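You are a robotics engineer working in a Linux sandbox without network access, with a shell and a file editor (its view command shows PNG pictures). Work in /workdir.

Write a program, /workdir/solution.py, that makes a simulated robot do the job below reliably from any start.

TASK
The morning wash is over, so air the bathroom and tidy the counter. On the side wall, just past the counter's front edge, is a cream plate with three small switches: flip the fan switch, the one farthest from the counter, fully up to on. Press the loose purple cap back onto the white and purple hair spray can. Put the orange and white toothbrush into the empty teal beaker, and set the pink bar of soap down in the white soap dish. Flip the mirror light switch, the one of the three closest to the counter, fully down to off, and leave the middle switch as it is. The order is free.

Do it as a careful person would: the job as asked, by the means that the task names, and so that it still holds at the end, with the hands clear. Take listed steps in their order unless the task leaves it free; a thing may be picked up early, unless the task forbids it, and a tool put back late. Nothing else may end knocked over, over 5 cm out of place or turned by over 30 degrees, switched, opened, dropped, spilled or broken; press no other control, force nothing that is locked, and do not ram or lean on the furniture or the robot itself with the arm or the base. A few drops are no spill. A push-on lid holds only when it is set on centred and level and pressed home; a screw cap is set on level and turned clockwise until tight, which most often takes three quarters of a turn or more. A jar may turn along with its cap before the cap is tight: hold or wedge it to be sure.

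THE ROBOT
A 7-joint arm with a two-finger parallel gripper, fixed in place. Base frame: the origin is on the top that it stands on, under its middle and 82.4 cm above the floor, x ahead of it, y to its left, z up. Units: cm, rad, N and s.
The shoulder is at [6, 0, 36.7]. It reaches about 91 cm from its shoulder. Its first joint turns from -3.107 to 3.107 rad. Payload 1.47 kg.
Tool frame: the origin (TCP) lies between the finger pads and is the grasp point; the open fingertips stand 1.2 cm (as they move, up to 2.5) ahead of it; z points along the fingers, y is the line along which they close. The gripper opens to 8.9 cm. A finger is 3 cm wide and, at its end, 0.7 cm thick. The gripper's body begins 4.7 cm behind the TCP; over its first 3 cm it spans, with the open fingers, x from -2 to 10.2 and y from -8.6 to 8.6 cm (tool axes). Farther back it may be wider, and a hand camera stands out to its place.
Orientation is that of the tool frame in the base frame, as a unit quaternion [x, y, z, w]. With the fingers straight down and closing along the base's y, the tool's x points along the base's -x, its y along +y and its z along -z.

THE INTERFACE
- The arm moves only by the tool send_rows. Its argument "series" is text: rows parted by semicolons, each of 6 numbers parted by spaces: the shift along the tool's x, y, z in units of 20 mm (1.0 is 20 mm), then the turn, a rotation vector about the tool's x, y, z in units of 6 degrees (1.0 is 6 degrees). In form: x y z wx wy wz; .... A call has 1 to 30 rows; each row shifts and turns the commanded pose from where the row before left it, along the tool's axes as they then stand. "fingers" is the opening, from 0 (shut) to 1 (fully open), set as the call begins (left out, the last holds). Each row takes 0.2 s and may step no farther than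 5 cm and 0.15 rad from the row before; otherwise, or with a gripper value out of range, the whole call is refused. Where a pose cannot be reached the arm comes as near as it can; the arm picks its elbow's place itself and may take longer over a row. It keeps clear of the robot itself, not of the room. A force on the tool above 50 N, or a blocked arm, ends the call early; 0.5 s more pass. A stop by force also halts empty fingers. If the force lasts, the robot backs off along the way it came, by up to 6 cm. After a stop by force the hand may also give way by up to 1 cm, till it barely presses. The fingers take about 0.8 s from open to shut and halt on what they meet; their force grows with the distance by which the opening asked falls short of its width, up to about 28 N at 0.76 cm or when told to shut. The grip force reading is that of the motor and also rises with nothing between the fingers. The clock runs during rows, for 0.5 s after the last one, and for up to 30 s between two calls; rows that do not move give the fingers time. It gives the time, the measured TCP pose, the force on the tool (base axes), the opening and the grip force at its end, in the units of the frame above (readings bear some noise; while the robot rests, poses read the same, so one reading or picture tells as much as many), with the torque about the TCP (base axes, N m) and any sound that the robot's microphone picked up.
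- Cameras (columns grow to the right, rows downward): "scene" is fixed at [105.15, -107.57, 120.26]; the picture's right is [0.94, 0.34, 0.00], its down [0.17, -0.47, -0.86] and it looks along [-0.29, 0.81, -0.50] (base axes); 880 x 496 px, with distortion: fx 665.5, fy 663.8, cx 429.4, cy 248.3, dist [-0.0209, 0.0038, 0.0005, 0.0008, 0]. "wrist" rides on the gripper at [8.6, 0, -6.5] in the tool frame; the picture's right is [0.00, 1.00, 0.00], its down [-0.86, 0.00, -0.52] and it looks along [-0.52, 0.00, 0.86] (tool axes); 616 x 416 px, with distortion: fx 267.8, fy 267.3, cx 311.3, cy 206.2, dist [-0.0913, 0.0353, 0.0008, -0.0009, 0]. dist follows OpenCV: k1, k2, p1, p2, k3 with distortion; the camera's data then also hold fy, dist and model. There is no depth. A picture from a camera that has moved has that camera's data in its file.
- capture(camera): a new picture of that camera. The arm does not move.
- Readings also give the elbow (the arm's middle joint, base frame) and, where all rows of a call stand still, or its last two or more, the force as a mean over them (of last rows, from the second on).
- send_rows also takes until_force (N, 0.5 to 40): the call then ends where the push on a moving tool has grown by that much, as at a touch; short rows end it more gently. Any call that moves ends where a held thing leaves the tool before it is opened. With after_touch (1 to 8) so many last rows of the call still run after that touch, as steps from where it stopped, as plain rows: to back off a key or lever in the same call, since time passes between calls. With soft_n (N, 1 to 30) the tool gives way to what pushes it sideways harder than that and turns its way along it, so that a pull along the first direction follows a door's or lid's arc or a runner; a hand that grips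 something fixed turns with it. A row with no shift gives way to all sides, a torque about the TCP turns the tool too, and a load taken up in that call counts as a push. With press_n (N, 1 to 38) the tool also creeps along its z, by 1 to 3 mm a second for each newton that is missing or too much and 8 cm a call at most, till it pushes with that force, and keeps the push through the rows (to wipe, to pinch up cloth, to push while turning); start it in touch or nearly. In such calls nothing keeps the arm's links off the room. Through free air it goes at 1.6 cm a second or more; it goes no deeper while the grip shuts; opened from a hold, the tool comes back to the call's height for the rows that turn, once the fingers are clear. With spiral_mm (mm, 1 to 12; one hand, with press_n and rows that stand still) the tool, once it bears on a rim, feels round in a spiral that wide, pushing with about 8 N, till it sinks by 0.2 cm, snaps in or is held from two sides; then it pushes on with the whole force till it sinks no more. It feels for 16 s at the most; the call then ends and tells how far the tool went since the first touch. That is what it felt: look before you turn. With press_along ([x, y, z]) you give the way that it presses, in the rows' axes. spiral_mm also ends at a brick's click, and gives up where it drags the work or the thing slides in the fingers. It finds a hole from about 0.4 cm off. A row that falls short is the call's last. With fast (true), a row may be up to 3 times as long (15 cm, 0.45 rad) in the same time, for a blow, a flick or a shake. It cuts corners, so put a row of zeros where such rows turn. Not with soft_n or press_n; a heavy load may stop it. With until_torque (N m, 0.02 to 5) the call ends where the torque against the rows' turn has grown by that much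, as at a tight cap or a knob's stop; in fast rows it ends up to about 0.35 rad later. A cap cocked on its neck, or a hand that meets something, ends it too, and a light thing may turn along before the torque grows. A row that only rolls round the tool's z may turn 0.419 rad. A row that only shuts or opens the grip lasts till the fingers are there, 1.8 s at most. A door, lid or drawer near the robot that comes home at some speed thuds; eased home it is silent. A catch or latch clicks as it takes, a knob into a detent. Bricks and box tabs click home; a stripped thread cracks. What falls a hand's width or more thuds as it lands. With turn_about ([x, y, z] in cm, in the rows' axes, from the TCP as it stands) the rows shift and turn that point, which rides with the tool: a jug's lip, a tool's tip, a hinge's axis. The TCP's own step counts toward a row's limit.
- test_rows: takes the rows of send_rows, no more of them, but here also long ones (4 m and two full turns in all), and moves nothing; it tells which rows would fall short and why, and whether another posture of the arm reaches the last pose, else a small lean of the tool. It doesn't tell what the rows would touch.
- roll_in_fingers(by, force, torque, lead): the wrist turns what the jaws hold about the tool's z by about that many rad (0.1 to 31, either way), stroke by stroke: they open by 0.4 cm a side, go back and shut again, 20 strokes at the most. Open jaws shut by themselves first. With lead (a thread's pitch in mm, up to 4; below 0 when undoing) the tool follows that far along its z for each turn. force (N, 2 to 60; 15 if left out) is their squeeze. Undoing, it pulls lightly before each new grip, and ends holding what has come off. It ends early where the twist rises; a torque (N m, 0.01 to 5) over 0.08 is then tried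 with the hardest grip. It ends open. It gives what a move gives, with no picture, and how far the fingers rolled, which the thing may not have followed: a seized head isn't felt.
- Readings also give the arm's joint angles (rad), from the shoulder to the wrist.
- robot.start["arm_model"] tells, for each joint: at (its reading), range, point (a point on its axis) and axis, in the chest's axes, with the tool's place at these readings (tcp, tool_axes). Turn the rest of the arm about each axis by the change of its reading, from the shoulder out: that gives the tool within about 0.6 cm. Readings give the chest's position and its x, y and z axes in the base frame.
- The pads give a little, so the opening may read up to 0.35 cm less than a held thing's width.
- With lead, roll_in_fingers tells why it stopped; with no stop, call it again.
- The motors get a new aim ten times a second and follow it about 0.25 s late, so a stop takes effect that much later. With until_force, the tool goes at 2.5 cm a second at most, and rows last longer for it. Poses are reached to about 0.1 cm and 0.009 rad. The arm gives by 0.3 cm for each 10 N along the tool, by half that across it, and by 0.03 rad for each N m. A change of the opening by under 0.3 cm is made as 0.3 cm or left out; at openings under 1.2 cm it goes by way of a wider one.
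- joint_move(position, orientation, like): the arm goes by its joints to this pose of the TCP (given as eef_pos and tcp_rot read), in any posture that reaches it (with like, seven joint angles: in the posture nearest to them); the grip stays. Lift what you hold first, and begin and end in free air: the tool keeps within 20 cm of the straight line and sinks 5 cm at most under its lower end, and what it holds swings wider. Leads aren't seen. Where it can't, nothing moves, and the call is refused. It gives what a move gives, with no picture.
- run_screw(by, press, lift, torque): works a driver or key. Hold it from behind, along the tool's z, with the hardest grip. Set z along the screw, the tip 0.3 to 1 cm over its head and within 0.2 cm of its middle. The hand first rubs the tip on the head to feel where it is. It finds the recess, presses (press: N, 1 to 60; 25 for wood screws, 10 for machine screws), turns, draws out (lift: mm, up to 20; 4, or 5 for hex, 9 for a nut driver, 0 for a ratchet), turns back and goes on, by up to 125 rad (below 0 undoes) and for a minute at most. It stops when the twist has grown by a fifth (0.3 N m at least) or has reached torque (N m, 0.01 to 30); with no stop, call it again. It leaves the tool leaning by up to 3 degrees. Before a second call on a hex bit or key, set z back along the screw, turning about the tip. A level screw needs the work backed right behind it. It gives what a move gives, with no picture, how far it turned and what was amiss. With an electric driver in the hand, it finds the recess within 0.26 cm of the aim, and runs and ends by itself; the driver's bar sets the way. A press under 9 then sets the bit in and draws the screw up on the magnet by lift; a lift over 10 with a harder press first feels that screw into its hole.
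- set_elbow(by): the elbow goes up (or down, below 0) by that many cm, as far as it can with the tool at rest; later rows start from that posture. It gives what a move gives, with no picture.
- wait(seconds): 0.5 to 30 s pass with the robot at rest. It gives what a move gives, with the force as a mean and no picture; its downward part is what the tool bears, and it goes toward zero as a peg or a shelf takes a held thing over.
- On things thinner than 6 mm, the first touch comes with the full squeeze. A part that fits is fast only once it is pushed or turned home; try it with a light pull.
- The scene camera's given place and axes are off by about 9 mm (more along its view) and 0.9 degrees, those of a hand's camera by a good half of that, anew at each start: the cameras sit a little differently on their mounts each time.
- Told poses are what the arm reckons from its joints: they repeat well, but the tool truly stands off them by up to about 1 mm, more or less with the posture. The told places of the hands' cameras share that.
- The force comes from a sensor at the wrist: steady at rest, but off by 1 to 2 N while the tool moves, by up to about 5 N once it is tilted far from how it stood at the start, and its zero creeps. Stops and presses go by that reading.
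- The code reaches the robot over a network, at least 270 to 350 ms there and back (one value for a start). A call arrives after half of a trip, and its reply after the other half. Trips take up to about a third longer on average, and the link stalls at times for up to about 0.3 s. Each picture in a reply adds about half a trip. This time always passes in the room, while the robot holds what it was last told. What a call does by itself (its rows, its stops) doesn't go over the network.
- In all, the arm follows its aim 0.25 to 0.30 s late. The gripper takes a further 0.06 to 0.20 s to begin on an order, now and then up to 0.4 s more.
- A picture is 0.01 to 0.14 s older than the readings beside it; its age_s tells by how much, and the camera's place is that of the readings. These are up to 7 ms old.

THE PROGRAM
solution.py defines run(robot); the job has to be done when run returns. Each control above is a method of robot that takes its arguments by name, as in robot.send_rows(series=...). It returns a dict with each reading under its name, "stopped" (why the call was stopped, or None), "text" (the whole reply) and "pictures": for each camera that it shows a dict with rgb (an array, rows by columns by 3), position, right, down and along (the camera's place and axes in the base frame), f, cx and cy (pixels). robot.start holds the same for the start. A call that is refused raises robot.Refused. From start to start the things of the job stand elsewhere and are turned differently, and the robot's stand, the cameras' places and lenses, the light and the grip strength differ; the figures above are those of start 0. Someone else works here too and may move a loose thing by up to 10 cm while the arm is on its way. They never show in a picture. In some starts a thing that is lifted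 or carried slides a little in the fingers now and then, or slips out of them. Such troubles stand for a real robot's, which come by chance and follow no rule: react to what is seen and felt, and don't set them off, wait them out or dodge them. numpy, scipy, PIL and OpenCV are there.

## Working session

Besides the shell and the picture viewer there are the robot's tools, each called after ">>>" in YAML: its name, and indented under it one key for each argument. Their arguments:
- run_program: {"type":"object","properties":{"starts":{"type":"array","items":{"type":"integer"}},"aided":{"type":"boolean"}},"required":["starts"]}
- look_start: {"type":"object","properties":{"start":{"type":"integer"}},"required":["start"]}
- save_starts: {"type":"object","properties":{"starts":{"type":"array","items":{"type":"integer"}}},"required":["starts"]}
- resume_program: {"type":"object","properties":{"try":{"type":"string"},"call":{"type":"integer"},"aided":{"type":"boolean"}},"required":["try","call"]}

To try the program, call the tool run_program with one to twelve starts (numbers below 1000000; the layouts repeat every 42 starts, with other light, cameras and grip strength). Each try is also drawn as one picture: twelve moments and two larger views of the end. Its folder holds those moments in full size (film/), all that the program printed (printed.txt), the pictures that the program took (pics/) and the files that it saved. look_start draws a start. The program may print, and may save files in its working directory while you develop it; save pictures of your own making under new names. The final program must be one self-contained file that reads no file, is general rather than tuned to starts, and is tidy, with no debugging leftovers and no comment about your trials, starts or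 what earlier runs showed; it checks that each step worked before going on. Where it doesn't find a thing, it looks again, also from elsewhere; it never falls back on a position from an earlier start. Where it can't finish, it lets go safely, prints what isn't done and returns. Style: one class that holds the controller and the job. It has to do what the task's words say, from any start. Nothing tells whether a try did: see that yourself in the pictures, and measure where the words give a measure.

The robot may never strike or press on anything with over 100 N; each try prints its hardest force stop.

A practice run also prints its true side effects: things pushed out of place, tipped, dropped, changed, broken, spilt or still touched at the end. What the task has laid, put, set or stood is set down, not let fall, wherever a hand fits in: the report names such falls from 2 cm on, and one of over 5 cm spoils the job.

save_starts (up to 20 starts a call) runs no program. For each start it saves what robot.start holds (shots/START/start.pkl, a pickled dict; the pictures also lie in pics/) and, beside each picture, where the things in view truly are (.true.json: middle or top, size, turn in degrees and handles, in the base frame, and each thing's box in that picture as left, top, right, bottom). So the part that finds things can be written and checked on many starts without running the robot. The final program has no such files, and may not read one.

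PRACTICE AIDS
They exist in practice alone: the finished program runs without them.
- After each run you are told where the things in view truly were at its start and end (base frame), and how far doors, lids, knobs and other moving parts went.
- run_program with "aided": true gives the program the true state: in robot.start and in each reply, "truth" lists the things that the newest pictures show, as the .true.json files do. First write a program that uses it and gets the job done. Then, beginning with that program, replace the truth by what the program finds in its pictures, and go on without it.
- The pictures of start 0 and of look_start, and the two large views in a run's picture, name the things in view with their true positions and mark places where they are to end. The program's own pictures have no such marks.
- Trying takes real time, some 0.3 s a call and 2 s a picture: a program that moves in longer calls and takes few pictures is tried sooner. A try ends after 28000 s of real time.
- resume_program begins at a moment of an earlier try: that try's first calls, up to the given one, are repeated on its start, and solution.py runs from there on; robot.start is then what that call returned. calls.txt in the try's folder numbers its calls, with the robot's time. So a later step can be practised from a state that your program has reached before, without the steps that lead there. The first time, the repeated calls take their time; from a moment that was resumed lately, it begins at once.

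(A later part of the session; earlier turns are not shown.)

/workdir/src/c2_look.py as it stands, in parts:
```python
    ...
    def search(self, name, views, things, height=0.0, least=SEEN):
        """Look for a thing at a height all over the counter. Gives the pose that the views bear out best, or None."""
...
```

>>> run_program:
  starts: [135,3196,3229,3202,3221,3200,3208,3195,3209,3203,3212,3224]
  aided: true

```text
start 135: the program ran to its end; ended at 273 s after 146 calls; force stops 0; side effects: none; picture: runs/060_start135/film.png
truly, at the start (base frame, cm): fan switch middle [88.4, -36.6, 32.0], turned to -26.0 degrees (shut -26.0, open 26.0); hair spray can middle [82.5, -12.9, 7.7], turned -174.0 degrees; toothbrush middle [68.3, -7.5, 0.8], turned -174.0 degrees; tooth beaker middle [61.6, -0.3, 5.0], turned 174.0 degrees; bar of soap middle [23.7, 2.1, 1.5], turned -84.0 degrees; soap dish middle [49.5, 3.7, 1.2], turned -179.0 degrees; mirror light switch middle [88.4, -27.4, 33.2], turned to 26.0 degrees (shut -26.0, open 26.0)
truly, at the end (base frame, cm): fan switch middle [88.4, -36.6, 32.0], turned to -26.0 degrees (shut -26.0, open 26.0); hair spray can middle [82.5, -12.9, 7.7], turned -174.0 degrees; toothbrush middle [68.3, -7.5, 0.8], turned -174.0 degrees; tooth beaker middle [61.6, -0.3, 5.0], turned 174.0 degrees; bar of soap middle [49.5, 3.6, 2.4], turned -179.0 degrees; soap dish middle [49.5, 3.7, 1.2], turned -179.0 degrees; mirror light switch middle [88.4, -27.4, 33.2], turned to 26.0 degrees (shut -26.0, open 26.0); hairbrush middle [43.5, 14.6, 2.0], turned 4.0 degrees; hair dryer middle [42.6, 31.6, 2.6], turned -54.0 degrees; dryer nozzle middle [33.5, 23.7, 2.8], turned -54.0 degrees; hair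 dryer switch middle [43.8, 34.6, 2.3], slid to -0.0 (shut 0.0, open 3.0); lid middle [75.0, 8.0, 2.1], turned 0.0 degrees; hair dryer cord middle [68.0, 28.5, 1.8]; comb middle [17.0, 25.5, 0.2], turned -7.0 degrees
truly, parts that move: fan switch turns from -26 (shut) to 26 (open) degrees: -26 at the start, -26 to -26 on the way, -26 at the end; mirror light switch turns from -26 (shut) to 26 (open) degrees: 26 at the start, 26 to 26 on the way, 26 at the end; hair dryer switch slides from 0 (shut) to 30 (open) mm: -0 at the start, -0 to -0 on the way, -0 at the end; ceiling light switch turns from -26 (shut) to 26 (open) degrees: 26 at the start, 26 to 26 on the way, 26 at the end
80 SETBACK the soap is no longer where it was
None

start 3196: the program ran to its end; ended at 543 s after 270 calls; force stops 0; side effects: none; picture: runs/060_start3196/film.png
truly, at the start (base frame, cm): fan switch middle [88.4, -36.6, 32.0], turned to -26.0 degrees (shut -26.0, open 26.0); hair spray can middle [82.3, 3.8, 7.7], turned 59.0 degrees; toothbrush middle [50.4, -7.1, 0.8], turned 165.0 degrees; tooth beaker middle [70.8, -7.5, 5.0], turned 128.0 degrees; bar of soap middle [22.7, 7.4, 1.5], turned 86.0 degrees; soap dish middle [34.7, -5.4, 1.2], turned 85.0 degrees; mirror light switch middle [88.4, -27.4, 33.2], turned to 26.0 degrees (shut -26.0, open 26.0)
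truly, at the end (base frame, cm): fan switch middle [88.4, -36.6, 32.0], turned to -26.0 degrees (shut -26.0, open 26.0); hair spray can middle [82.3, 3.8, 7.7], turned 59.0 degrees; toothbrush middle [50.4, -7.1, 0.8], turned 165.0 degrees; tooth beaker middle [70.8, -7.5, 5.0], turned 128.0 degrees; bar of soap middle [34.6, -5.6, 2.4], turned -95.0 degrees; soap dish middle [34.7, -5.4, 1.2], turned 85.0 degrees; mirror light switch middle [88.4, -27.4, 33.2], turned to 26.0 degrees (shut -26.0, open 26.0); hairbrush middle [43.5, 14.6, 2.0], turned 4.0 degrees; dryer nozzle middle [33.5, 23.7, 2.8], turned -54.0 degrees; hair dryer middle [42.6, 31.6, 2.6], turned -54.0 degrees; refill cap middle [30.0, 38.5, 18.9], turned -6.0 degrees; comb middle [17.0, 25.5, 0.2], turned -7.0 degrees; hair dryer switch middle [43.8, 34.6, 2.3], slid to -0.0 (shut 0.0, open 3.0); soap refill bottle middle [30.0, 38.5, 9.8], turned -6.0 degrees; lid middle [75.0, 8.0, 2.1], turned 0.0 degrees
truly, parts that move: fan switch turns from -26 (shut) to 26 (open) degrees: -26 at the start, -26 to -26 on the way, -26 at the end; mirror light switch turns from -26 (shut) to 26 (open) degrees: 26 at the start, 26 to 26 on the way, 26 at the end; hair dryer switch slides from 0 (shut) to 30 (open) mm: -0 at the start, -0 to -0 on the way, -0 at the end; ceiling light switch turns from -26 (shut) to 26 (open) degrees: 26 at the start, 26 to 26 on the way, 26 at the end; top right drawer slides from 0 (shut) to 420 (open) mm: 0 at the start, 0 to 0 on the way, 0 at the end; shampoo bottle flip lid turns from 0 (shut) to 150 (open) degrees: -0 at the start, -0 to -0 on the way, -0 at the end; right cupboard door turns from 0 (shut) to 105 (open) degrees: 0 at the start, 0 to 0 on the way,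 0 at the end
inject (14.9, 13.5, 82) None
None

start 3229: the program ran to its end; ended at 471 s after 239 calls; force stops 0; side effects: none; picture: runs/060_start3229/film.png
truly, at the start (base frame, cm): fan switch middle [91.9, 40.2, 32.0], turned to -26.0 degrees (shut -26.0, open 26.0); hair spray can middle [63.6, 58.5, 7.7], turned 8.0 degrees; toothbrush middle [65.1, 45.3, 0.8], turned -132.0 degrees; tooth beaker middle [43.3, 56.0, 5.0], turned 105.0 degrees; bar of soap middle [24.5, 14.6, 1.5], turned 72.0 degrees; soap dish middle [32.5, 38.2, 1.2], turned 45.0 degrees; mirror light switch middle [85.4, 46.7, 33.2], turned to 26.0 degrees (shut -26.0, open 26.0)
truly, at the end (base frame, cm): fan switch middle [91.9, 40.2, 32.0], turned to -26.0 degrees (shut -26.0, open 26.0); hair spray can middle [63.6, 58.5, 7.7], turned 8.0 degrees; toothbrush middle [65.1, 45.3, 0.8], turned -132.0 degrees; tooth beaker middle [43.3, 56.0, 5.0], turned 105.0 degrees; bar of soap middle [32.7, 38.3, 2.4], turned 45.0 degrees; soap dish middle [32.5, 38.2, 1.2], turned 45.0 degrees; mirror light switch middle [85.4, 46.7, 33.2], turned to 26.0 degrees (shut -26.0, open 26.0); hairbrush middle [24.0, 44.6, 2.0], turned 49.0 degrees; dryer nozzle middle [10.4, 44.0, 2.8], turned -9.0 degrees; hair dryer middle [11.3, 56.0, 2.6], turned -9.0 degrees; hair dryer switch middle [10.0, 59.0, 2.3], slid to -0.0 (shut 0.0, open 3.0); soap refill bottle middle [-2.5, 52.0, 9.8], turned 39.0 degrees; comb middle [-2.5, 33.6, 0.2], turned 38.0 degrees; lid middle [50.9, 62.2, 2.1], turned 45.0 degrees; lid middle [-12.0, 43.1, 9.1], turned 45.0 degrees; hair dryer cord middle [31.5, 71.8, 1.8]
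truly, parts that move: fan switch turns from -26 (shut) to 26 (open) degrees: -26 at the start, -26 to -26 on the way, -26 at the end; mirror light switch turns from -26 (shut) to 26 (open) degrees: 26 at the start, 26 to 26 on the way, 26 at the end; hair dryer switch slides from 0 (shut) to 30 (open) mm: -0 at the start, -0 to -0 on the way, -0 at the end; ceiling light switch turns from -26 (shut) to 26 (open) degrees: 26 at the start, 26 to 26 on the way, 26 at the end; right cupboard door turns from 0 (shut) to 105 (open) degrees: 0 at the start, 0 to 0 on the way, 0 at the end; top right drawer slides from 0 (shut) to 420 (open) mm: 0 at the start, 0 to 0 on the way, 0 at the end; left cupboard door turns from 0 (shut) to 105 (open) degrees: 0 at the start, 0 to 0 on the way, 0 at the end
108 SETBACK the soap slipped out of the fingers
inject (15.5, 11.1, 68) None
None

start 3202: the program ran to its end; ended at 505 s after 274 calls; force stops 0; side effects: none; picture: runs/060_start3202/film.png
truly, at the start (base frame, cm): fan switch middle [84.9, 26.0, 32.0], turned to -26.0 degrees (shut -26.0, open 26.0); hair spray can middle [49.0, 55.8, 7.7], turned -49.0 degrees; toothbrush middle [59.8, 37.0, 0.8], turned -145.0 degrees; tooth beaker middle [35.9, 41.4, 5.0], turned 77.0 degrees; bar of soap middle [19.7, -2.9, 1.5], turned 104.0 degrees; soap dish middle [39.5, 20.4, 1.2], turned -60.0 degrees; mirror light switch middle [78.4, 32.5, 33.2], turned to 26.0 degrees (shut -26.0, open 26.0); refill cap middle [-9.5, 37.8, 18.9], turned 39.0 degrees
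truly, at the end (base frame, cm): fan switch middle [84.9, 26.0, 32.0], turned to -26.0 degrees (shut -26.0, open 26.0); hair spray can middle [49.0, 55.8, 7.7], turned -49.0 degrees; toothbrush middle [59.8, 37.0, 0.8], turned -145.0 degrees; tooth beaker middle [35.9, 41.4, 5.0], turned 77.0 degrees; bar of soap middle [39.3, 20.2, 2.4], turned -61.0 degrees; soap dish middle [39.4, 20.4, 1.2], turned -60.0 degrees; mirror light switch middle [78.4, 32.5, 33.2], turned to 26.0 degrees (shut -26.0, open 26.0); hairbrush middle [16.9, 30.5, 2.0], turned 49.0 degrees; lid middle [43.9, 48.1, 2.1], turned 45.0 degrees; hair dryer middle [4.2, 41.9, 2.6], turned -9.0 degrees; dryer nozzle middle [3.4, 29.8, 2.8], turned -9.0 degrees; hair dryer cord middle [24.4, 57.6, 1.8]; top right drawer middle [37.5, 41.6, -15.2], slid to 0.0 (shut 0.0, open 42.0); hair dryer plug middle [43.8, 65.0, 19.6], turned -45.0 degrees; hair dryer switch middle [3.0, 44.9, 2.3], slid to -0.0 (shut 0.0, open 3.0)
truly, parts that move: fan switch turns from -26 (shut) to 26 (open) degrees: -26 at the start, -26 to -26 on the way, -26 at the end; mirror light switch turns from -26 (shut) to 26 (open) degrees: 26 at the start, 26 to 26 on the way, 26 at the end; hair dryer switch slides from 0 (shut) to 30 (open) mm: -0 at the start, -0 to -0 on the way, -0 at the end; ceiling light switch turns from -26 (shut) to 26 (open) degrees: 26 at the start, 26 to 26 on the way, 26 at the end; top right drawer slides from 0 (shut) to 420 (open) mm: 0 at the start, 0 to 0 on the way, 0 at the end; right cupboard door turns from 0 (shut) to 105 (open) degrees: 0 at the start, 0 to 0 on the way, 0 at the end; left cupboard door turns from 0 (shut) to 105 (open) degrees: 0 at the start, 0 to 0 on the way,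 0 at the end; middle right drawer slides from 0 (shut) to 420 (open) mm: 0 at the start, 0 to 0 on the way, 0 at the end
inject (16, 4.4, 105) None
390 SETBACK the soap is no longer where it was
None

start 3221: the program ran to its end; ended at 387 s after 200 calls; force stops 0; side effects: none; picture: runs/060_start3221/film.png
truly, at the start (base frame, cm): fan switch middle [73.4, -46.6, 32.0], turned to -26.0 degrees (shut -26.0, open 26.0); hair spray can middle [60.0, -18.3, 7.7], turned 29.0 degrees; toothbrush middle [51.6, -15.3, 0.8], turned 79.0 degrees; tooth beaker middle [43.1, -10.7, 5.0], turned 81.0 degrees; bar of soap middle [1.8, -19.9, 1.5], turned 112.0 degrees; soap dish middle [26.3, -20.2, 1.2], turned 178.0 degrees; mirror light switch middle [73.4, -37.4, 33.2], turned to 26.0 degrees (shut -26.0, open 26.0)
truly, at the end (base frame, cm): fan switch middle [73.4, -46.6, 32.0], turned to -26.0 degrees (shut -26.0, open 26.0); hair spray can middle [60.0, -18.3, 7.7], turned 29.0 degrees; toothbrush middle [51.6, -15.3, 0.8], turned 79.0 degrees; tooth beaker middle [43.1, -10.7, 5.0], turned 81.0 degrees; bar of soap middle [26.5, -20.0, 2.4], turned 178.0 degrees; soap dish middle [26.3, -20.0, 1.2], turned 178.0 degrees; mirror light switch middle [73.4, -37.4, 33.2], turned to 26.0 degrees (shut -26.0, open 26.0); hairbrush middle [28.5, 4.6, 2.0], turned 4.0 degrees; dryer nozzle middle [18.5, 13.7, 2.8], turned -54.0 degrees
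truly, parts that move: fan switch turns from -26 (shut) to 26 (open) degrees: -26 at the start, -26 to -26 on the way, -26 at the end; mirror light switch turns from -26 (shut) to 26 (open) degrees: 26 at the start, 26 to 26 on the way, 26 at the end; hair dryer switch slides from 0 (shut) to 30 (open) mm: -0 at the start, -0 to -0 on the way, -0 at the end; toothbrush button slides from 0 (shut) to 2 (open) mm: -0 at the start, -0 to -0 on the way, -0 at the end; ceiling light switch turns from -26 (shut) to 26 (open) degrees: 26 at the start, 26 to 26 on the way, 26 at the end; top right drawer slides from 0 (shut) to 420 (open) mm: 0 at the start, 0 to 0 on the way, 0 at the end; right cupboard door turns from 0 (shut) to 105 (open) degrees: 0 at the start, 0 to 0 on the way, 0 at the end; left cupboard door turns from 0 (shut) to 105 (open) degrees: 0 at the start, 0 to 0 on the way, 0 at the end
inject (-2, -16, 116) None
None

start 3200: the program ran to its end; ended at 370 s after 195 calls; force stops 0; side effects: none; picture: runs/060_start3200/film.png
truly, at the start (base frame, cm): fan switch middle [83.4, -36.6, 32.0], turned to -26.0 degrees (shut -26.0, open 26.0); hair spray can middle [77.7, 0.5, 7.7], turned 30.0 degrees; toothbrush middle [51.6, -10.9, 0.8], turned 4.0 degrees; tooth beaker middle [54.2, 0.7, 5.0], turned -116.0 degrees; bar of soap middle [20.4, 5.7, 1.5], turned 13.0 degrees; soap dish middle [27.3, -10.4, 1.2], turned -124.0 degrees; mirror light switch middle [83.4, -27.4, 33.2], turned to 26.0 degrees (shut -26.0, open 26.0); refill cap middle [25.0, 38.5, 18.9], turned -6.0 degrees
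truly, at the end (base frame, cm): fan switch middle [83.4, -36.6, 32.0], turned to -26.0 degrees (shut -26.0, open 26.0); hair spray can middle [77.7, 0.5, 7.7], turned 30.0 degrees; toothbrush middle [51.6, -10.9, 0.8], turned 4.0 degrees; tooth beaker middle [54.2, 0.7, 5.0], turned -116.0 degrees; bar of soap middle [27.7, -10.2, 2.4], turned 56.0 degrees; soap dish middle [27.4, -10.4, 1.2], turned -124.0 degrees; mirror light switch middle [83.4, -27.4, 33.2], turned to 26.0 degrees (shut -26.0, open 26.0); hairbrush middle [38.5, 14.6, 2.0], turned 4.0 degrees
truly, parts that move: fan switch turns from -26 (shut) to 26 (open) degrees: -26 at the start, -26 to -26 on the way, -26 at the end; mirror light switch turns from -26 (shut) to 26 (open) degrees: 26 at the start, 26 to 26 on the way, 26 at the end; hair dryer switch slides from 0 (shut) to 30 (open) mm: -0 at the start, -0 to -0 on the way, -0 at the end; ceiling light switch turns from -26 (shut) to 26 (open) degrees: 26 at the start, 26 to 26 on the way, 26 at the end
inject (16.3, 11.4, 19) None
None

start 3208: the program ran to its end; ended at 378 s after 189 calls; force stops 0; side effects: none; picture: runs/060_start3208/film.png
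truly, at the start (base frame, cm): fan switch middle [88.4, 29.6, 32.0], turned to -26.0 degrees (shut -26.0, open 26.0); hair spray can middle [59.3, 39.7, 7.7], turned -4.0 degrees; toothbrush middle [43.5, 22.1, 0.8], turned 69.0 degrees; tooth beaker middle [42.1, 44.2, 5.0], turned -67.0 degrees; bar of soap middle [25.7, 13.1, 1.5], turned 2.0 degrees; soap dish middle [29.0, 27.6, 1.2], turned 45.0 degrees; mirror light switch middle [81.9, 36.1, 33.2], turned to 26.0 degrees (shut -26.0, open 26.0)
truly, at the end (base frame, cm): fan switch middle [88.4, 29.6, 32.0], turned to -26.0 degrees (shut -26.0, open 26.0); hair spray can middle [59.3, 39.7, 7.7], turned -4.0 degrees; toothbrush middle [43.5, 22.1, 0.8], turned 69.0 degrees; tooth beaker middle [42.1, 44.2, 5.0], turned -67.0 degrees; bar of soap middle [28.9, 27.7, 2.4], turned 43.0 degrees; soap dish middle [29.0, 27.6, 1.2], turned 45.0 degrees; mirror light switch middle [81.9, 36.1, 33.2], turned to 26.0 degrees (shut -26.0, open 26.0); hairbrush middle [20.4, 34.0, 2.0], turned 49.0 degrees; hair dryer middle [7.8, 45.4, 2.6], turned -9.0 degrees; dryer nozzle middle [6.9, 33.4, 2.8], turned -9.0 degrees; refill cap middle [-6.0, 41.4, 18.9], turned 39.0 degrees; hair dryer switch middle [6.5, 48.4, 2.3], slid to -0.0 (shut 0.0, open 3.0); lid middle [47.4, 51.6, 2.1], turned 45.0 degrees; soap refill bottle middle [-6.0, 41.4, 9.8], turned 39.0 degrees; hair dryer cord middle [27.9, 61.2, 1.8]; comb middle [-6.0, 23.0, 0.2], turned 38.0 degrees
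truly, parts that move: fan switch turns from -26 (shut) to 26 (open) degrees: -26 at the start, -26 to -26 on the way, -26 at the end; mirror light switch turns from -26 (shut) to 26 (open) degrees: 26 at the start, 26 to 26 on the way, 26 at the end; hair dryer switch slides from 0 (shut) to 30 (open) mm: -0 at the start, -0 to -0 on the way, -0 at the end; ceiling light switch turns from -26 (shut) to 26 (open) degrees: 26 at the start, 26 to 26 on the way, 26 at the end; top right drawer slides from 0 (shut) to 420 (open) mm: 0 at the start, 0 to 0 on the way, 0 at the end; right cupboard door turns from 0 (shut) to 105 (open) degrees: 0 at the start, 0 to 0 on the way, 0 at the end
inject (16.4, 12.9, 4) None
None

start 3195: the program ran to its end; ended at 412 s after 208 calls; force stops 0; side effects: none; picture: runs/060_start3195/film.png
truly, at the start (base frame, cm): fan switch middle [88.4, 36.6, 32.0], turned to -26.0 degrees (shut -26.0, open 26.0); hair spray can middle [59.0, 55.4, 7.7], turned -173.0 degrees; toothbrush middle [50.4, 39.9, 0.8], turned 137.0 degrees; tooth beaker middle [38.9, 50.2, 5.0], turned 45.0 degrees; bar of soap middle [19.6, 21.0, 1.5], turned -55.0 degrees; soap dish middle [29.0, 34.6, 1.2], turned 45.0 degrees; mirror light switch middle [81.9, 43.1, 33.2], turned to 26.0 degrees (shut -26.0, open 26.0)
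truly, at the end (base frame, cm): fan switch middle [88.4, 36.6, 32.0], turned to -26.0 degrees (shut -26.0, open 26.0); hair spray can middle [59.0, 55.4, 7.7], turned -173.0 degrees; toothbrush middle [50.4, 39.9, 0.8], turned 137.0 degrees; tooth beaker middle [38.9, 50.2, 5.0], turned 45.0 degrees; bar of soap middle [29.0, 34.7, 2.4], turned 44.0 degrees; soap dish middle [29.0, 34.6, 1.2], turned 45.0 degrees; mirror light switch middle [81.9, 43.1, 33.2], turned to 26.0 degrees (shut -26.0, open 26.0); hairbrush middle [20.4, 41.1, 2.0], turned 49.0 degrees; hair dryer middle [7.8, 52.5, 2.6], turned -9.0 degrees; dryer nozzle middle [6.9, 40.4, 2.8], turned -9.0 degrees; refill cap middle [-6.0, 48.4, 18.9], turned 39.0 degrees; hair dryer switch middle [6.5, 55.5, 2.3], slid to -0.0 (shut 0.0, open 3.0); lid middle [47.4, 58.7, 2.1], turned 45.0 degrees; soap refill bottle middle [-6.0, 48.4, 9.8], turned 39.0 degrees; hair dryer cord middle [28.0, 68.3, 1.8]; comb middle [-6.0, 30.1, 0.2], turned 38.0 degrees
truly, parts that move: fan switch turns from -26 (shut) to 26 (open) degrees: -26 at the start, -26 to -26 on the way, -26 at the end; mirror light switch turns from -26 (shut) to 26 (open) degrees: 26 at the start, 26 to 26 on the way, 26 at the end; ceiling light switch turns from -26 (shut) to 26 (open) degrees: 26 at the start, 26 to 26 on the way, 26 at the end; hair dryer switch slides from 0 (shut) to 30 (open) mm: -0 at the start, -0 to -0 on the way, -0 at the end; right cupboard door turns from 0 (shut) to 105 (open) degrees: 0 at the start, 0 to 0 on the way, 0 at the end; top right drawer slides from 0 (shut) to 420 (open) mm: 0 at the start, 0 to 0 on the way, 0 at the end
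inject (16.6, 12.9, -50) None
None

start 3209: the program ran to its end; ended at 384 s after 199 calls; force stops 0; side effects: none; picture: runs/060_start3209/film.png
truly, at the start (base frame, cm): fan switch middle [93.4, -36.6, 32.0], turned to -26.0 degrees (shut -26.0, open 26.0); hair spray can middle [77.0, -1.1, 7.7], turned 91.0 degrees; toothbrush middle [69.3, -7.4, 0.8], turned -72.0 degrees; tooth beaker middle [69.2, 9.3, 5.0], turned 135.0 degrees; bar of soap middle [22.9, -8.6, 1.5], turned -95.0 degrees; soap dish middle [27.0, 11.1, 1.2], turned -146.0 degrees; mirror light switch middle [93.4, -27.4, 33.2], turned to 26.0 degrees (shut -26.0, open 26.0); refill cap middle [35.0, 38.5, 18.9], turned -6.0 degrees
truly, at the end (base frame, cm): fan switch middle [93.4, -36.6, 32.0], turned to -26.0 degrees (shut -26.0, open 26.0); hair spray can middle [77.0, -1.1, 7.7], turned 91.0 degrees; toothbrush middle [69.3, -7.4, 0.8], turned -72.0 degrees; tooth beaker middle [69.2, 9.3, 5.0], turned 135.0 degrees; bar of soap middle [27.2, 11.4, 2.4], turned 35.0 degrees; soap dish middle [27.0, 11.1, 1.2], turned -145.0 degrees; mirror light switch middle [93.4, -27.4, 33.2], turned to 26.0 degrees (shut -26.0, open 26.0); refill cap middle [35.0, 38.5, 18.9], turned -6.0 degrees; dryer nozzle middle [38.5, 23.7, 2.8], turned -54.0 degrees; comb middle [22.0, 25.5, 0.2], turned -7.0 degrees; soap refill bottle middle [35.0, 38.5, 9.8], turned -6.0 degrees; lid middle [22.0, 39.0, 9.1], turned 0.0 degrees; hairbrush middle [48.5, 14.6, 2.0], turned 4.0 degrees; hair dryer middle [47.6, 31.6, 2.6], turned -54.0 degrees; multivitamin bottle middle [22.0, 39.0, 4.8], turned 0.0 degrees; hair dryer switch middle [48.8, 34.6, 2.3], slid to -0.0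 (shut 0.0, open 3.0)
truly, parts that move: fan switch turns from -26 (shut) to 26 (open) degrees: -26 at the start, -26 to -26 on the way, -26 at the end; mirror light switch turns from -26 (shut) to 26 (open) degrees: 26 at the start, 26 to 26 on the way, 26 at the end; hair dryer switch slides from 0 (shut) to 30 (open) mm: -0 at the start, -0 to -0 on the way, -0 at the end; ceiling light switch turns from -26 (shut) to 26 (open) degrees: 26 at the start, 26 to 26 on the way, 26 at the end; top right drawer slides from 0 (shut) to 420 (open) mm: 0 at the start, 0 to 0 on the way, 0 at the end; toothbrush button slides from 0 (shut) to 2 (open) mm: -0 at the start, -0 to -0 on the way, -0 at the end; right cupboard door turns from 0 (shut) to 105 (open) degrees: 0 at the start, 0 to 0 on the way, 0 at the end; left cupboard door turns from 0 (shut) to 105 (open) degrees: 0 at the start, 0 to 0 on the way, 0 at the end
inject (18.2, -5.8, -96) None
None

start 3203: the program ran to its end; ended at 452 s after 222 calls; force stops 0; side effects: none; picture: runs/060_start3203/film.png
truly, at the start (base frame, cm): fan switch middle [92.0, 40.2, 32.0], turned to -26.0 degrees (shut -26.0, open 26.0); hair spray can middle [58.9, 59.3, 7.7], turned 108.0 degrees; toothbrush middle [49.8, 35.2, 0.8], turned 92.0 degrees; tooth beaker middle [54.7, 49.1, 5.0], turned 57.0 degrees; bar of soap middle [16.1, 19.4, 1.5], turned -37.0 degrees; soap dish middle [29.1, 24.9, 1.2], turned -58.0 degrees; mirror light switch middle [85.5, 46.7, 33.2], turned to 26.0 degrees (shut -26.0, open 26.0); refill cap middle [-2.5, 52.0, 18.9], turned 39.0 degrees
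truly, at the end (base frame, cm): fan switch middle [92.0, 40.2, 32.0], turned to -26.0 degrees (shut -26.0, open 26.0); hair spray can middle [58.9, 59.3, 7.7], turned 108.0 degrees; toothbrush middle [49.8, 35.2, 0.8], turned 92.0 degrees; tooth beaker middle [54.7, 49.1, 5.0], turned 57.0 degrees; bar of soap middle [29.1, 24.9, 2.4], turned 122.0 degrees; soap dish middle [29.1, 24.9, 1.2], turned -58.0 degrees; mirror light switch middle [85.5, 46.7, 33.2], turned to 26.0 degrees (shut -26.0, open 26.0); hairbrush middle [24.0, 44.6, 2.0], turned 49.0 degrees; dryer nozzle middle [10.4, 44.0, 2.8], turned -9.0 degrees; hair dryer middle [11.3, 56.0, 2.6], turned -9.0 degrees; comb middle [-2.5, 33.6, 0.2], turned 38.0 degrees
truly, parts that move: fan switch turns from -26 (shut) to 26 (open) degrees: -26 at the start, -26 to -26 on the way, -26 at the end; mirror light switch turns from -26 (shut) to 26 (open) degrees: 26 at the start, 26 to 26 on the way, 26 at the end; ceiling light switch turns from -26 (shut) to 26 (open) degrees: 26 at the start, 26 to 26 on the way, 26 at the end; hair dryer switch slides from 0 (shut) to 30 (open) mm: -0 at the start, -0 to -0 on the way, -0 at the end; right cupboard door turns from 0 (shut) to 105 (open) degrees: 0 at the start, 0 to 0 on the way, 0 at the end; left cupboard door turns from 0 (shut) to 105 (open) degrees: 0 at the start, 0 to 0 on the way, 0 at the end; top right drawer slides from 0 (shut) to 420 (open) mm: 0 at the start, 0 to 0 on the way, 0 at the end
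inject (16.4, 12.2, -27) None
None

start 3212: the program ran to its end; ended at 487 s after 249 calls; force stops 0; side effects: none; picture: runs/060_start3212/film.png
truly, at the start (base frame, cm): fan switch middle [84.9, 33.1, 32.0], turned to -26.0 degrees (shut -26.0, open 26.0); hair spray can middle [48.0, 41.4, 7.7], turned 67.0 degrees; toothbrush middle [58.5, 40.8, 0.8], turned -146.0 degrees; tooth beaker middle [38.1, 49.1, 5.0], turned 128.0 degrees; bar of soap middle [18.1, 19.7, 1.5], turned 164.0 degrees; soap dish middle [35.3, 21.6, 1.2], turned 36.0 degrees; mirror light switch middle [78.4, 39.6, 33.2], turned to 26.0 degrees (shut -26.0, open 26.0)
truly, at the end (base frame, cm): fan switch middle [84.9, 33.1, 32.0], turned to -26.0 degrees (shut -26.0, open 26.0); hair spray can middle [48.0, 41.4, 7.7], turned 67.0 degrees; toothbrush middle [58.5, 40.8, 0.8], turned -146.0 degrees; tooth beaker middle [38.1, 49.1, 5.0], turned 128.0 degrees; bar of soap middle [35.4, 21.7, 2.4], turned -144.0 degrees; soap dish middle [35.3, 21.6, 1.2], turned 36.0 degrees; mirror light switch middle [78.4, 39.6, 33.2], turned to 26.0 degrees (shut -26.0, open 26.0); hairbrush middle [16.9, 37.5, 2.0], turned 49.0 degrees; dryer nozzle middle [3.4, 36.9, 2.8], turned -9.0 degrees; lid middle [43.9, 55.1, 2.1], turned 45.0 degrees; hair dryer middle [4.2, 49.0, 2.6], turned -9.0 degrees
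truly, parts that move: fan switch turns from -26 (shut) to 26 (open) degrees: -26 at the start, -26 to -26 on the way, -26 at the end; mirror light switch turns from -26 (shut) to 26 (open) degrees: 26 at the start, 26 to 26 on the way, 26 at the end; ceiling light switch turns from -26 (shut) to 26 (open) degrees: 26 at the start, 26 to 26 on the way, 26 at the end; top right drawer slides from 0 (shut) to 420 (open) mm: 0 at the start, 0 to 0 on the way, 0 at the end; hair dryer switch slides from 0 (shut) to 30 (open) mm: -0 at the start, -0 to -0 on the way, -0 at the end; right cupboard door turns from 0 (shut) to 105 (open) degrees: 0 at the start, 0 to 0 on the way, 0 at the end
inject (15, 14.5, 164) None
384 again the soap slipped out of the fingers
384 SETBACK the soap slipped out of the fingers
None

start 3224: the program ran to its end; ended at 381 s after 199 calls; force stops 0; side effects: none; picture: runs/060_start3224/film.png
truly, at the start (base frame, cm): fan switch middle [84.9, 33.1, 32.0], turned to -26.0 degrees (shut -26.0, open 26.0); hair spray can middle [59.2, 52.2, 7.7], turned -145.0 degrees; toothbrush middle [50.0, 33.9, 0.8], turned -145.0 degrees; tooth beaker middle [39.5, 48.6, 5.0], turned -141.0 degrees; bar of soap middle [20.4, 7.1, 1.5], turned 120.0 degrees; soap dish middle [27.2, 23.0, 1.2], turned -53.0 degrees; mirror light switch middle [78.4, 39.6, 33.2], turned to 26.0 degrees (shut -26.0, open 26.0)
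truly, at the end (base frame, cm): fan switch middle [84.9, 33.1, 32.0], turned to -26.0 degrees (shut -26.0, open 26.0); hair spray can middle [59.2, 52.2, 7.7], turned -145.0 degrees; toothbrush middle [50.0, 33.9, 0.8], turned -145.0 degrees; tooth beaker middle [39.5, 48.6, 5.0], turned -141.0 degrees; bar of soap middle [27.3, 22.8, 2.4], turned -54.0 degrees; soap dish middle [27.2, 23.0, 1.2], turned -53.0 degrees; mirror light switch middle [78.4, 39.6, 33.2], turned to 26.0 degrees (shut -26.0, open 26.0); hairbrush middle [16.9, 37.5, 2.0], turned 49.0 degrees; dryer nozzle middle [3.4, 36.9, 2.8], turned -9.0 degrees; hair dryer middle [4.2, 49.0, 2.6], turned -9.0 degrees; hair dryer switch middle [3.0, 51.9, 2.3], slid to -0.0 (shut 0.0, open 3.0); lid middle [43.9, 55.1, 2.1], turned 45.0 degrees; soap refill bottle middle [-9.5, 44.9, 9.8], turned 39.0 degrees; comb middle [-9.5, 26.5, 0.2], turned 38.0 degrees; hair dryer cord middle [24.4, 64.7, 1.8]
truly, parts that move: fan switch turns from -26 (shut) to 26 (open) degrees: -26 at the start, -26 to -26 on the way, -26 at the end; mirror light switch turns from -26 (shut) to 26 (open) degrees: 26 at the start, 26 to 26 on the way, 26 at the end; ceiling light switch turns from -26 (shut) to 26 (open) degrees: 26 at the start, 26 to 26 on the way, 26 at the end; hair dryer switch slides from 0 (shut) to 30 (open) mm: -0 at the start, -0 to -0 on the way, -0 at the end; top right drawer slides from 0 (shut) to 420 (open) mm: 0 at the start, 0 to 0 on the way, 0 at the end; right cupboard door turns from 0 (shut) to 105 (open) degrees: 0 at the start, 0 to 0 on the way, 0 at the end
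inject (16.2, 8, 100) None
None
```

```bash
cd /workdir; for r in runs/060_*; do echo "== $r"; grep -E "plan soap|INJ|MOVED|SETBACK" $r/notes.txt | cut -c1-75 | sed 's/tilt.*//' | tr '\n' '|' | cut -c1-520; echo; grep -E "drag" $r/trace.txt | grep -E "send" | python3 -c "
import sys,re,numpy as np
o=[]
for l in sys.stdin:
    F=np.array(re.search(r'F\[([^\]]*)\]',l).group(1).split(),float); g=re.search(r' g([\d.]+) ?(.*)',l)
    if g.group(2).strip() or 'set_gap<drag' in l: o.append(l.split()[1]+':'+g.group(1)+' '+g.group(2)[:40])
print('   ',' '.join(o))"; done
```

```text
== runs/060_start135
50 plan soap put_home soap 3.3|80 T MOVED soap [-6.7  7.   0. ] |80 SETBACK the soap is no longer where it was|96 plan soap drag soap 11.65|176 T MOVED soap [ 4.9 -3.3  0. ] |176 plan soap put_home soap 8.06|273 T MOVED soap [ 0.  -0.1 -4. ] |

    107:8.89  145:8.32  155:8.89 
== runs/060_start3195
50 plan soap drag soap 10.81|50 INJ drag [23.99 15.96  0.  ] [-0.   -0.46  2.17]|160 T MOVED soap [ 0.   0.1 -9.1] |226 INJ done|233 T MOVED soap [-7.3 -3.2  0. ] |233 plan soap drag soap 10.8|315 T MOVED soap [7. 3. 0.] |315 plan soap put_home soap 1.41|412 T MOVED soap [ 0.   0.  -4.1] |

    162:8.83  201:8.33  211:8.88  248:8.88  283:8.33  293:8.88 
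== runs/060_start3196
55 plan soap drag soap 14.56|55 INJ drag [23.39  5.01  0.  ] [-0.   -0.07  2.21]|55 plan soap push soap 6.16|120 T MOVED soap [1.1 5.1 0. ] |205 T MOVED soap [-0.1  0.  -9.1] |273 INJ done|281 T MOVED soap [-8.4  8.2  0. ] |281 plan soap drag soap 14.59|356 T MOVED soap [ 4.3 -2.8  0. ] |356 plan soap drag soap 9.22|438 T MOVED soap [ 5.9 -5.6  0. ] |438 plan soap put_home soap 1.8|542 T MOVED soap [-0.1  0.  -3.9] |

    207:8.88  245:8.36  259:8.88  286:8.88  329:8.36  338:8.88  364:8.88  406:8.36  416:8.88 
== runs/060_start3200
50 plan soap drag soap 12.52|50 INJ drag [21.2  10.42  0.  ] [1.2  0.   2.79]|147 T MOVED soap [-0.1  0.1 -9.1] |207 INJ done|209 T MOVED soap [-4.8  1.1  0. ] |209 plan soap drag soap 12.5|279 T MOVED soap [ 4.8 -1.1  0. ] |279 plan soap put_home soap 2.63|369 T MOVED soap [ 0.2 -0.1 -3.9] |

    149:7.24  185:5.43  193:7.16  218:7.16  251:5.43  259:7.24 
== runs/060_start3202
48 plan soap drag soap 10.47|48 INJ drag [23.85  2.84  0.  ] [0.   0.07 2.15]|48 plan soap push soap 9.42|119 T MOVED soap [2.  5.7 0. ] |218 T MOVED soap [-0.1 -0.1 -9.1] |285 INJ done|288 T MOVED soap [-7.5  1.7  0. ] |288 plan soap drag soap 10.47|364 T MOVED soap [ 6.  -1.2  0. ] |364 plan soap put_home soap 4.66|390 T MOVED soap [0.4 7.1 0. ] |390 SETBACK the soap is no longer where it was|406 plan soap put_home soap 3.21|504 T MOVED soap [-0.2  0.  -4. ] |

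    220:8.87  260:8.31  271:8.87  297:8.87  333:8.37  342:8.87 
== runs/060_start3203
52 plan soap drag soap 8.58|52 INJ drag [21.4 12.2  0. ] [0.66 0.   2.91]|52 plan soap push soap 7.92|133 T MOVED soap [ 4.9 -9.9  0. ] |215 T MOVED soap [-0.1  0.  -9. ] |279 INJ done|282 T MOVED soap [-4.3 -8.4  0. ] |282 plan soap drag soap 8.44|357 T MOVED soap [4.9 1.1 0. ] |357 plan soap put_home soap 1.57|451 T MOVED soap [ 0.   0.  -4.1] |

    217:7.15  255:0.00  264:7.20  290:7.20  326:5.45  334:7.24 
== runs/060_start3208
49 plan soap drag soap 7.53|49 INJ drag [20.56 15.68  0.  ] [0.66 0.   2.91]|147 T MOVED soap [-0.1  0.1 -8.9] |209 INJ done|212 T MOVED soap [-4.1 -2.9  0. ] |212 plan soap drag soap 7.52|290 T MOVED soap [4.1 2.9 0. ] |290 plan soap put_home soap 0.78|377 T MOVED soap [-0.1  0.  -3.9] |

    149:7.20  186:5.44  195:7.20  227:7.20  260:5.40  269:7.20 
== runs/060_start3209
52 plan soap drag soap 11.42|52 INJ drag [ 29.29 -10.39   0.  ] [-0.   -0.07  2.15]|151 T MOVED soap [ 0.1 -0.1 -9.1] |221 INJ done|224 T MOVED soap [-11.2   4.9   0. ] |224 plan soap drag soap 11.41|296 T MOVED soap [10.8 -4.5  0. ] |296 plan soap put_home soap 2.65|383 T MOVED soap [ 0.   0.1 -4. ] |

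    153:8.84  192:8.32  207:8.88  232:8.88  266:8.32  279:8.88 
== runs/060_start3212
49 plan soap drag soap 8.1|49 INJ drag [20.  14.5  0. ] [-0.66  0.    2.91]|49 plan soap push soap 4.82|124 T MOVED soap [ 0.6 -4.1  0. ] |203 T MOVED soap [ 0.1 -0.2 -8.8] |264 INJ done|267 T MOVED soap [-5.1  0.1  0. ] |267 plan soap drag soap 9.99|345 T MOVED soap [4.9 0.  0. ] |345 plan soap put_home soap 1.2|384 SETBACK the soap slipped out of the fingers|396 T MOVED soap [2.  3.1 0. ] |396 plan soap put_home soap 0.78|487 T MOVED soap [ 0.1  0.1 -4. ] |

    205:7.20  242:5.43  250:7.17  279:7.17  318:5.40  327:7.23 
== runs/060_start3221
50 plan soap drag soap 7.62|50 INJ drag [ -0.09 -20.62   0.  ] [-0.66  0.    2.91]|149 T MOVED soap [ 0.  -0.1 -9. ] |210 INJ done|213 T MOVED soap [-2.   4.6  0. ] |213 plan soap drag soap 7.59|295 T MOVED soap [ 0.9 -4.9  0. ] |295 plan soap put_home soap 0.76|386 T MOVED soap [ 0.   0.2 -4. ] |

    151:7.16  188:5.44  196:7.24  226:7.24  265:5.44  273:7.20 
== runs/060_start3224
49 plan soap drag soap 10.53|49 INJ drag [24.2  8.   0. ] [0.   0.07 2.15]|146 T MOVED soap [-0.2  0.1 -9.1] |212 INJ done|215 T MOVED soap [-7.5 -0.3  0. ] |215 plan soap drag soap 10.16|286 T MOVED soap [6.9 0.1 0. ] |286 plan soap put_home soap 4.42|380 T MOVED soap [ 0.   0.  -3.9] |

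    149:8.88  187:8.32  198:8.88  221:8.88  254:8.32  264:8.88 
== runs/060_start3229
50 plan soap drag soap 10.92|50 INJ drag [22.89 14.16  0.  ] [-0.   -0.22  2.23]|108 SETBACK the soap slipped out of the fingers|140 plan soap drag soap 10.92|140 INJ drag [22.89 14.16  0.  ] [-0.   -0.22  2.23]|226 T MOVED soap [-0.1  0.1 -9. ] |292 INJ done|295 T MOVED soap [-5.3 -2.3  0. ] |295 plan soap drag soap 8.03|378 T MOVED soap [5.3 0.  0. ] |378 plan soap put_home soap 0.75|471 T MOVED soap [ 0.1  0.1 -3.9] |

    228:8.86  268:8.36  277:8.89  307:8.89  349:8.36  358:8.89 
```

```bash
cd /workdir; awk '$2>=214 && $2<=283' runs/060_start3203/trace.txt | grep -v " wait " | cut -c1-200 | sed 's/q\[[^]]*\]//'; grep -E "^(2[0-9][0-9]) " runs/060_start3203/notes.txt | grep -v "T err" | cut -c1-150
```

```text
102 214 command<swing<travel join [ 0.93 -0.45  0.09  2.71 -0.15  1.18  2.66] p[21.42 18.09 24.01]  F[-0.5 -0.2  0.6] g5.96 
105 217 command<set_gap<drag send {'fingers': 0.8089887640449438} p[21.43 18.06 24.  ]  F[-0.6  0.1  0.7] g7.15 
107 221 command<swing<travel join [ 0.63 -0.38 -0.07  2.63  0.08  1.33  1.56] p[23.43 13.47 24.8 ]  F[-0.2  2.1  0.9] g7.15 
108 223 command<swing<travel join [ 0.38 -0.3  -0.28  2.55  0.29  1.49  0.48] p[25.95  9.87 27.27]  F[0.2 3.4 1.4] g7.15 
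111 230 command<<genexpr><glide send {'until_force': 6} p[25.91  9.89 17.34]  F[0.5 2.9 1.4] g7.15 
114 236 command<<genexpr><glide send {'until_force': 6} p[26.04  9.91 12.27]  F[0.5 2.9 1.3] g7.15 
117 240 command<<genexpr><glide send {'until_force': 6} p[25.96  9.9   9.26]  F[0.3 3.  1.5] g7.15 
119 249 command<<genexpr><glide send {'until_force': 6} p[23.09 11.21  4.6 ]  F[0.4 2.9 1.3] g7.15 
120 252 command<<genexpr><glide send {'until_force': 6} p[21.84 11.9   2.9 ]  F[0.4 3.  1.5] g7.15 
122 255 command<set_gap<drag send {'fingers': 0.0} p[21.84 11.83  2.92]  F[0.3 3.  1.5] g0.00 
124 261 command<<genexpr><glide send {'until_force': 10} p[16.87 11.95  2.87]  F[0.4 3.  1.2] g0.00 
126 264 command<set_gap<drag send {'fingers': 0.8089887640449438} p[16.88 11.93  2.89]  F[0.3 3.2 1.3] g7.20 
128 270 command<<genexpr><glide send {'until_force': 6} p[21.05 10.02  8.24]  F[0.3 3.  1.2] g7.20 
130 274 command<<genexpr><glide send {'until_force': 15} p[21.03 10.01 11.3 ]  F[0.2 3.1 0.9] g7.20 
132 278 command<<genexpr><glide send  p[21.02 10.05 21.18]  F[0.5 3.  1.1] g7.20 
134 280 command<swing<travel join [ 0.69 -0.39 -0.01  2.5   0.04  1.28  0.15] p[27.35 18.51 28.94]  F[-0.1  1.   0.7] g7.20 
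215 T MOVED soap [-0.1  0.  -9. ] tilt 0 tcp [ 0.03  5.86 13.5 ]
215 pic 17 find
215 look dish 0.95 0.8 [ 0.  -0.1  0. ]
215 look soap 1.08 1.0 [-0.1   0.05  0.  ]
215 in dish 0.0 0.7 [0.  0.  0.9]
215 search soap 0.0 1.08 1.0
224 pic 18 check_plan
224 look dish 1.02 0.28 [ 0.1 -0.1  0. ]
224 look soap 1.04 0.41 [-0.05 -0.05  0.  ]
232 pic 19 check_plan
232 look dish 1.06 0.77 [ 0.15 -0.25  0.  ]
232 look brush 0.0 0.0 [0. 0. 0.]
232 look soap 0.85 1.0 [ 0.   -0.05  0.  ]
237 pic 20 check_plan
237 look dish 1.03 0.75 [ 0.05 -0.05  0.  ]
237 look brush 0.0 0.0 [0. 0. 0.]
237 look soap 1.06 1.0 [-0.05  0.    0.  ]
279 INJ done
282 T MOVED soap [-4.3 -8.4  0. ] tilt 0 tcp [ 6.04  6.3  27.42]
282 pic 21 find
282 look dish 0.88 0.56 [-0.1  0.3  0. ]
282 look brush 0.0 0.0 [0. 0. 0.]
282 in dish 0.0 0.55 [ 0.02 -0.07  0.9 ]
282 search soap 0.0 1.01 1.0
282 plan soap drag soap 8.44
295 pic 22 check_plan
295 look dish 0.91 0.11 [-0.15  0.1   0.  ]
295 look soap 1.04 0.43 [0. 0. 0.]
```

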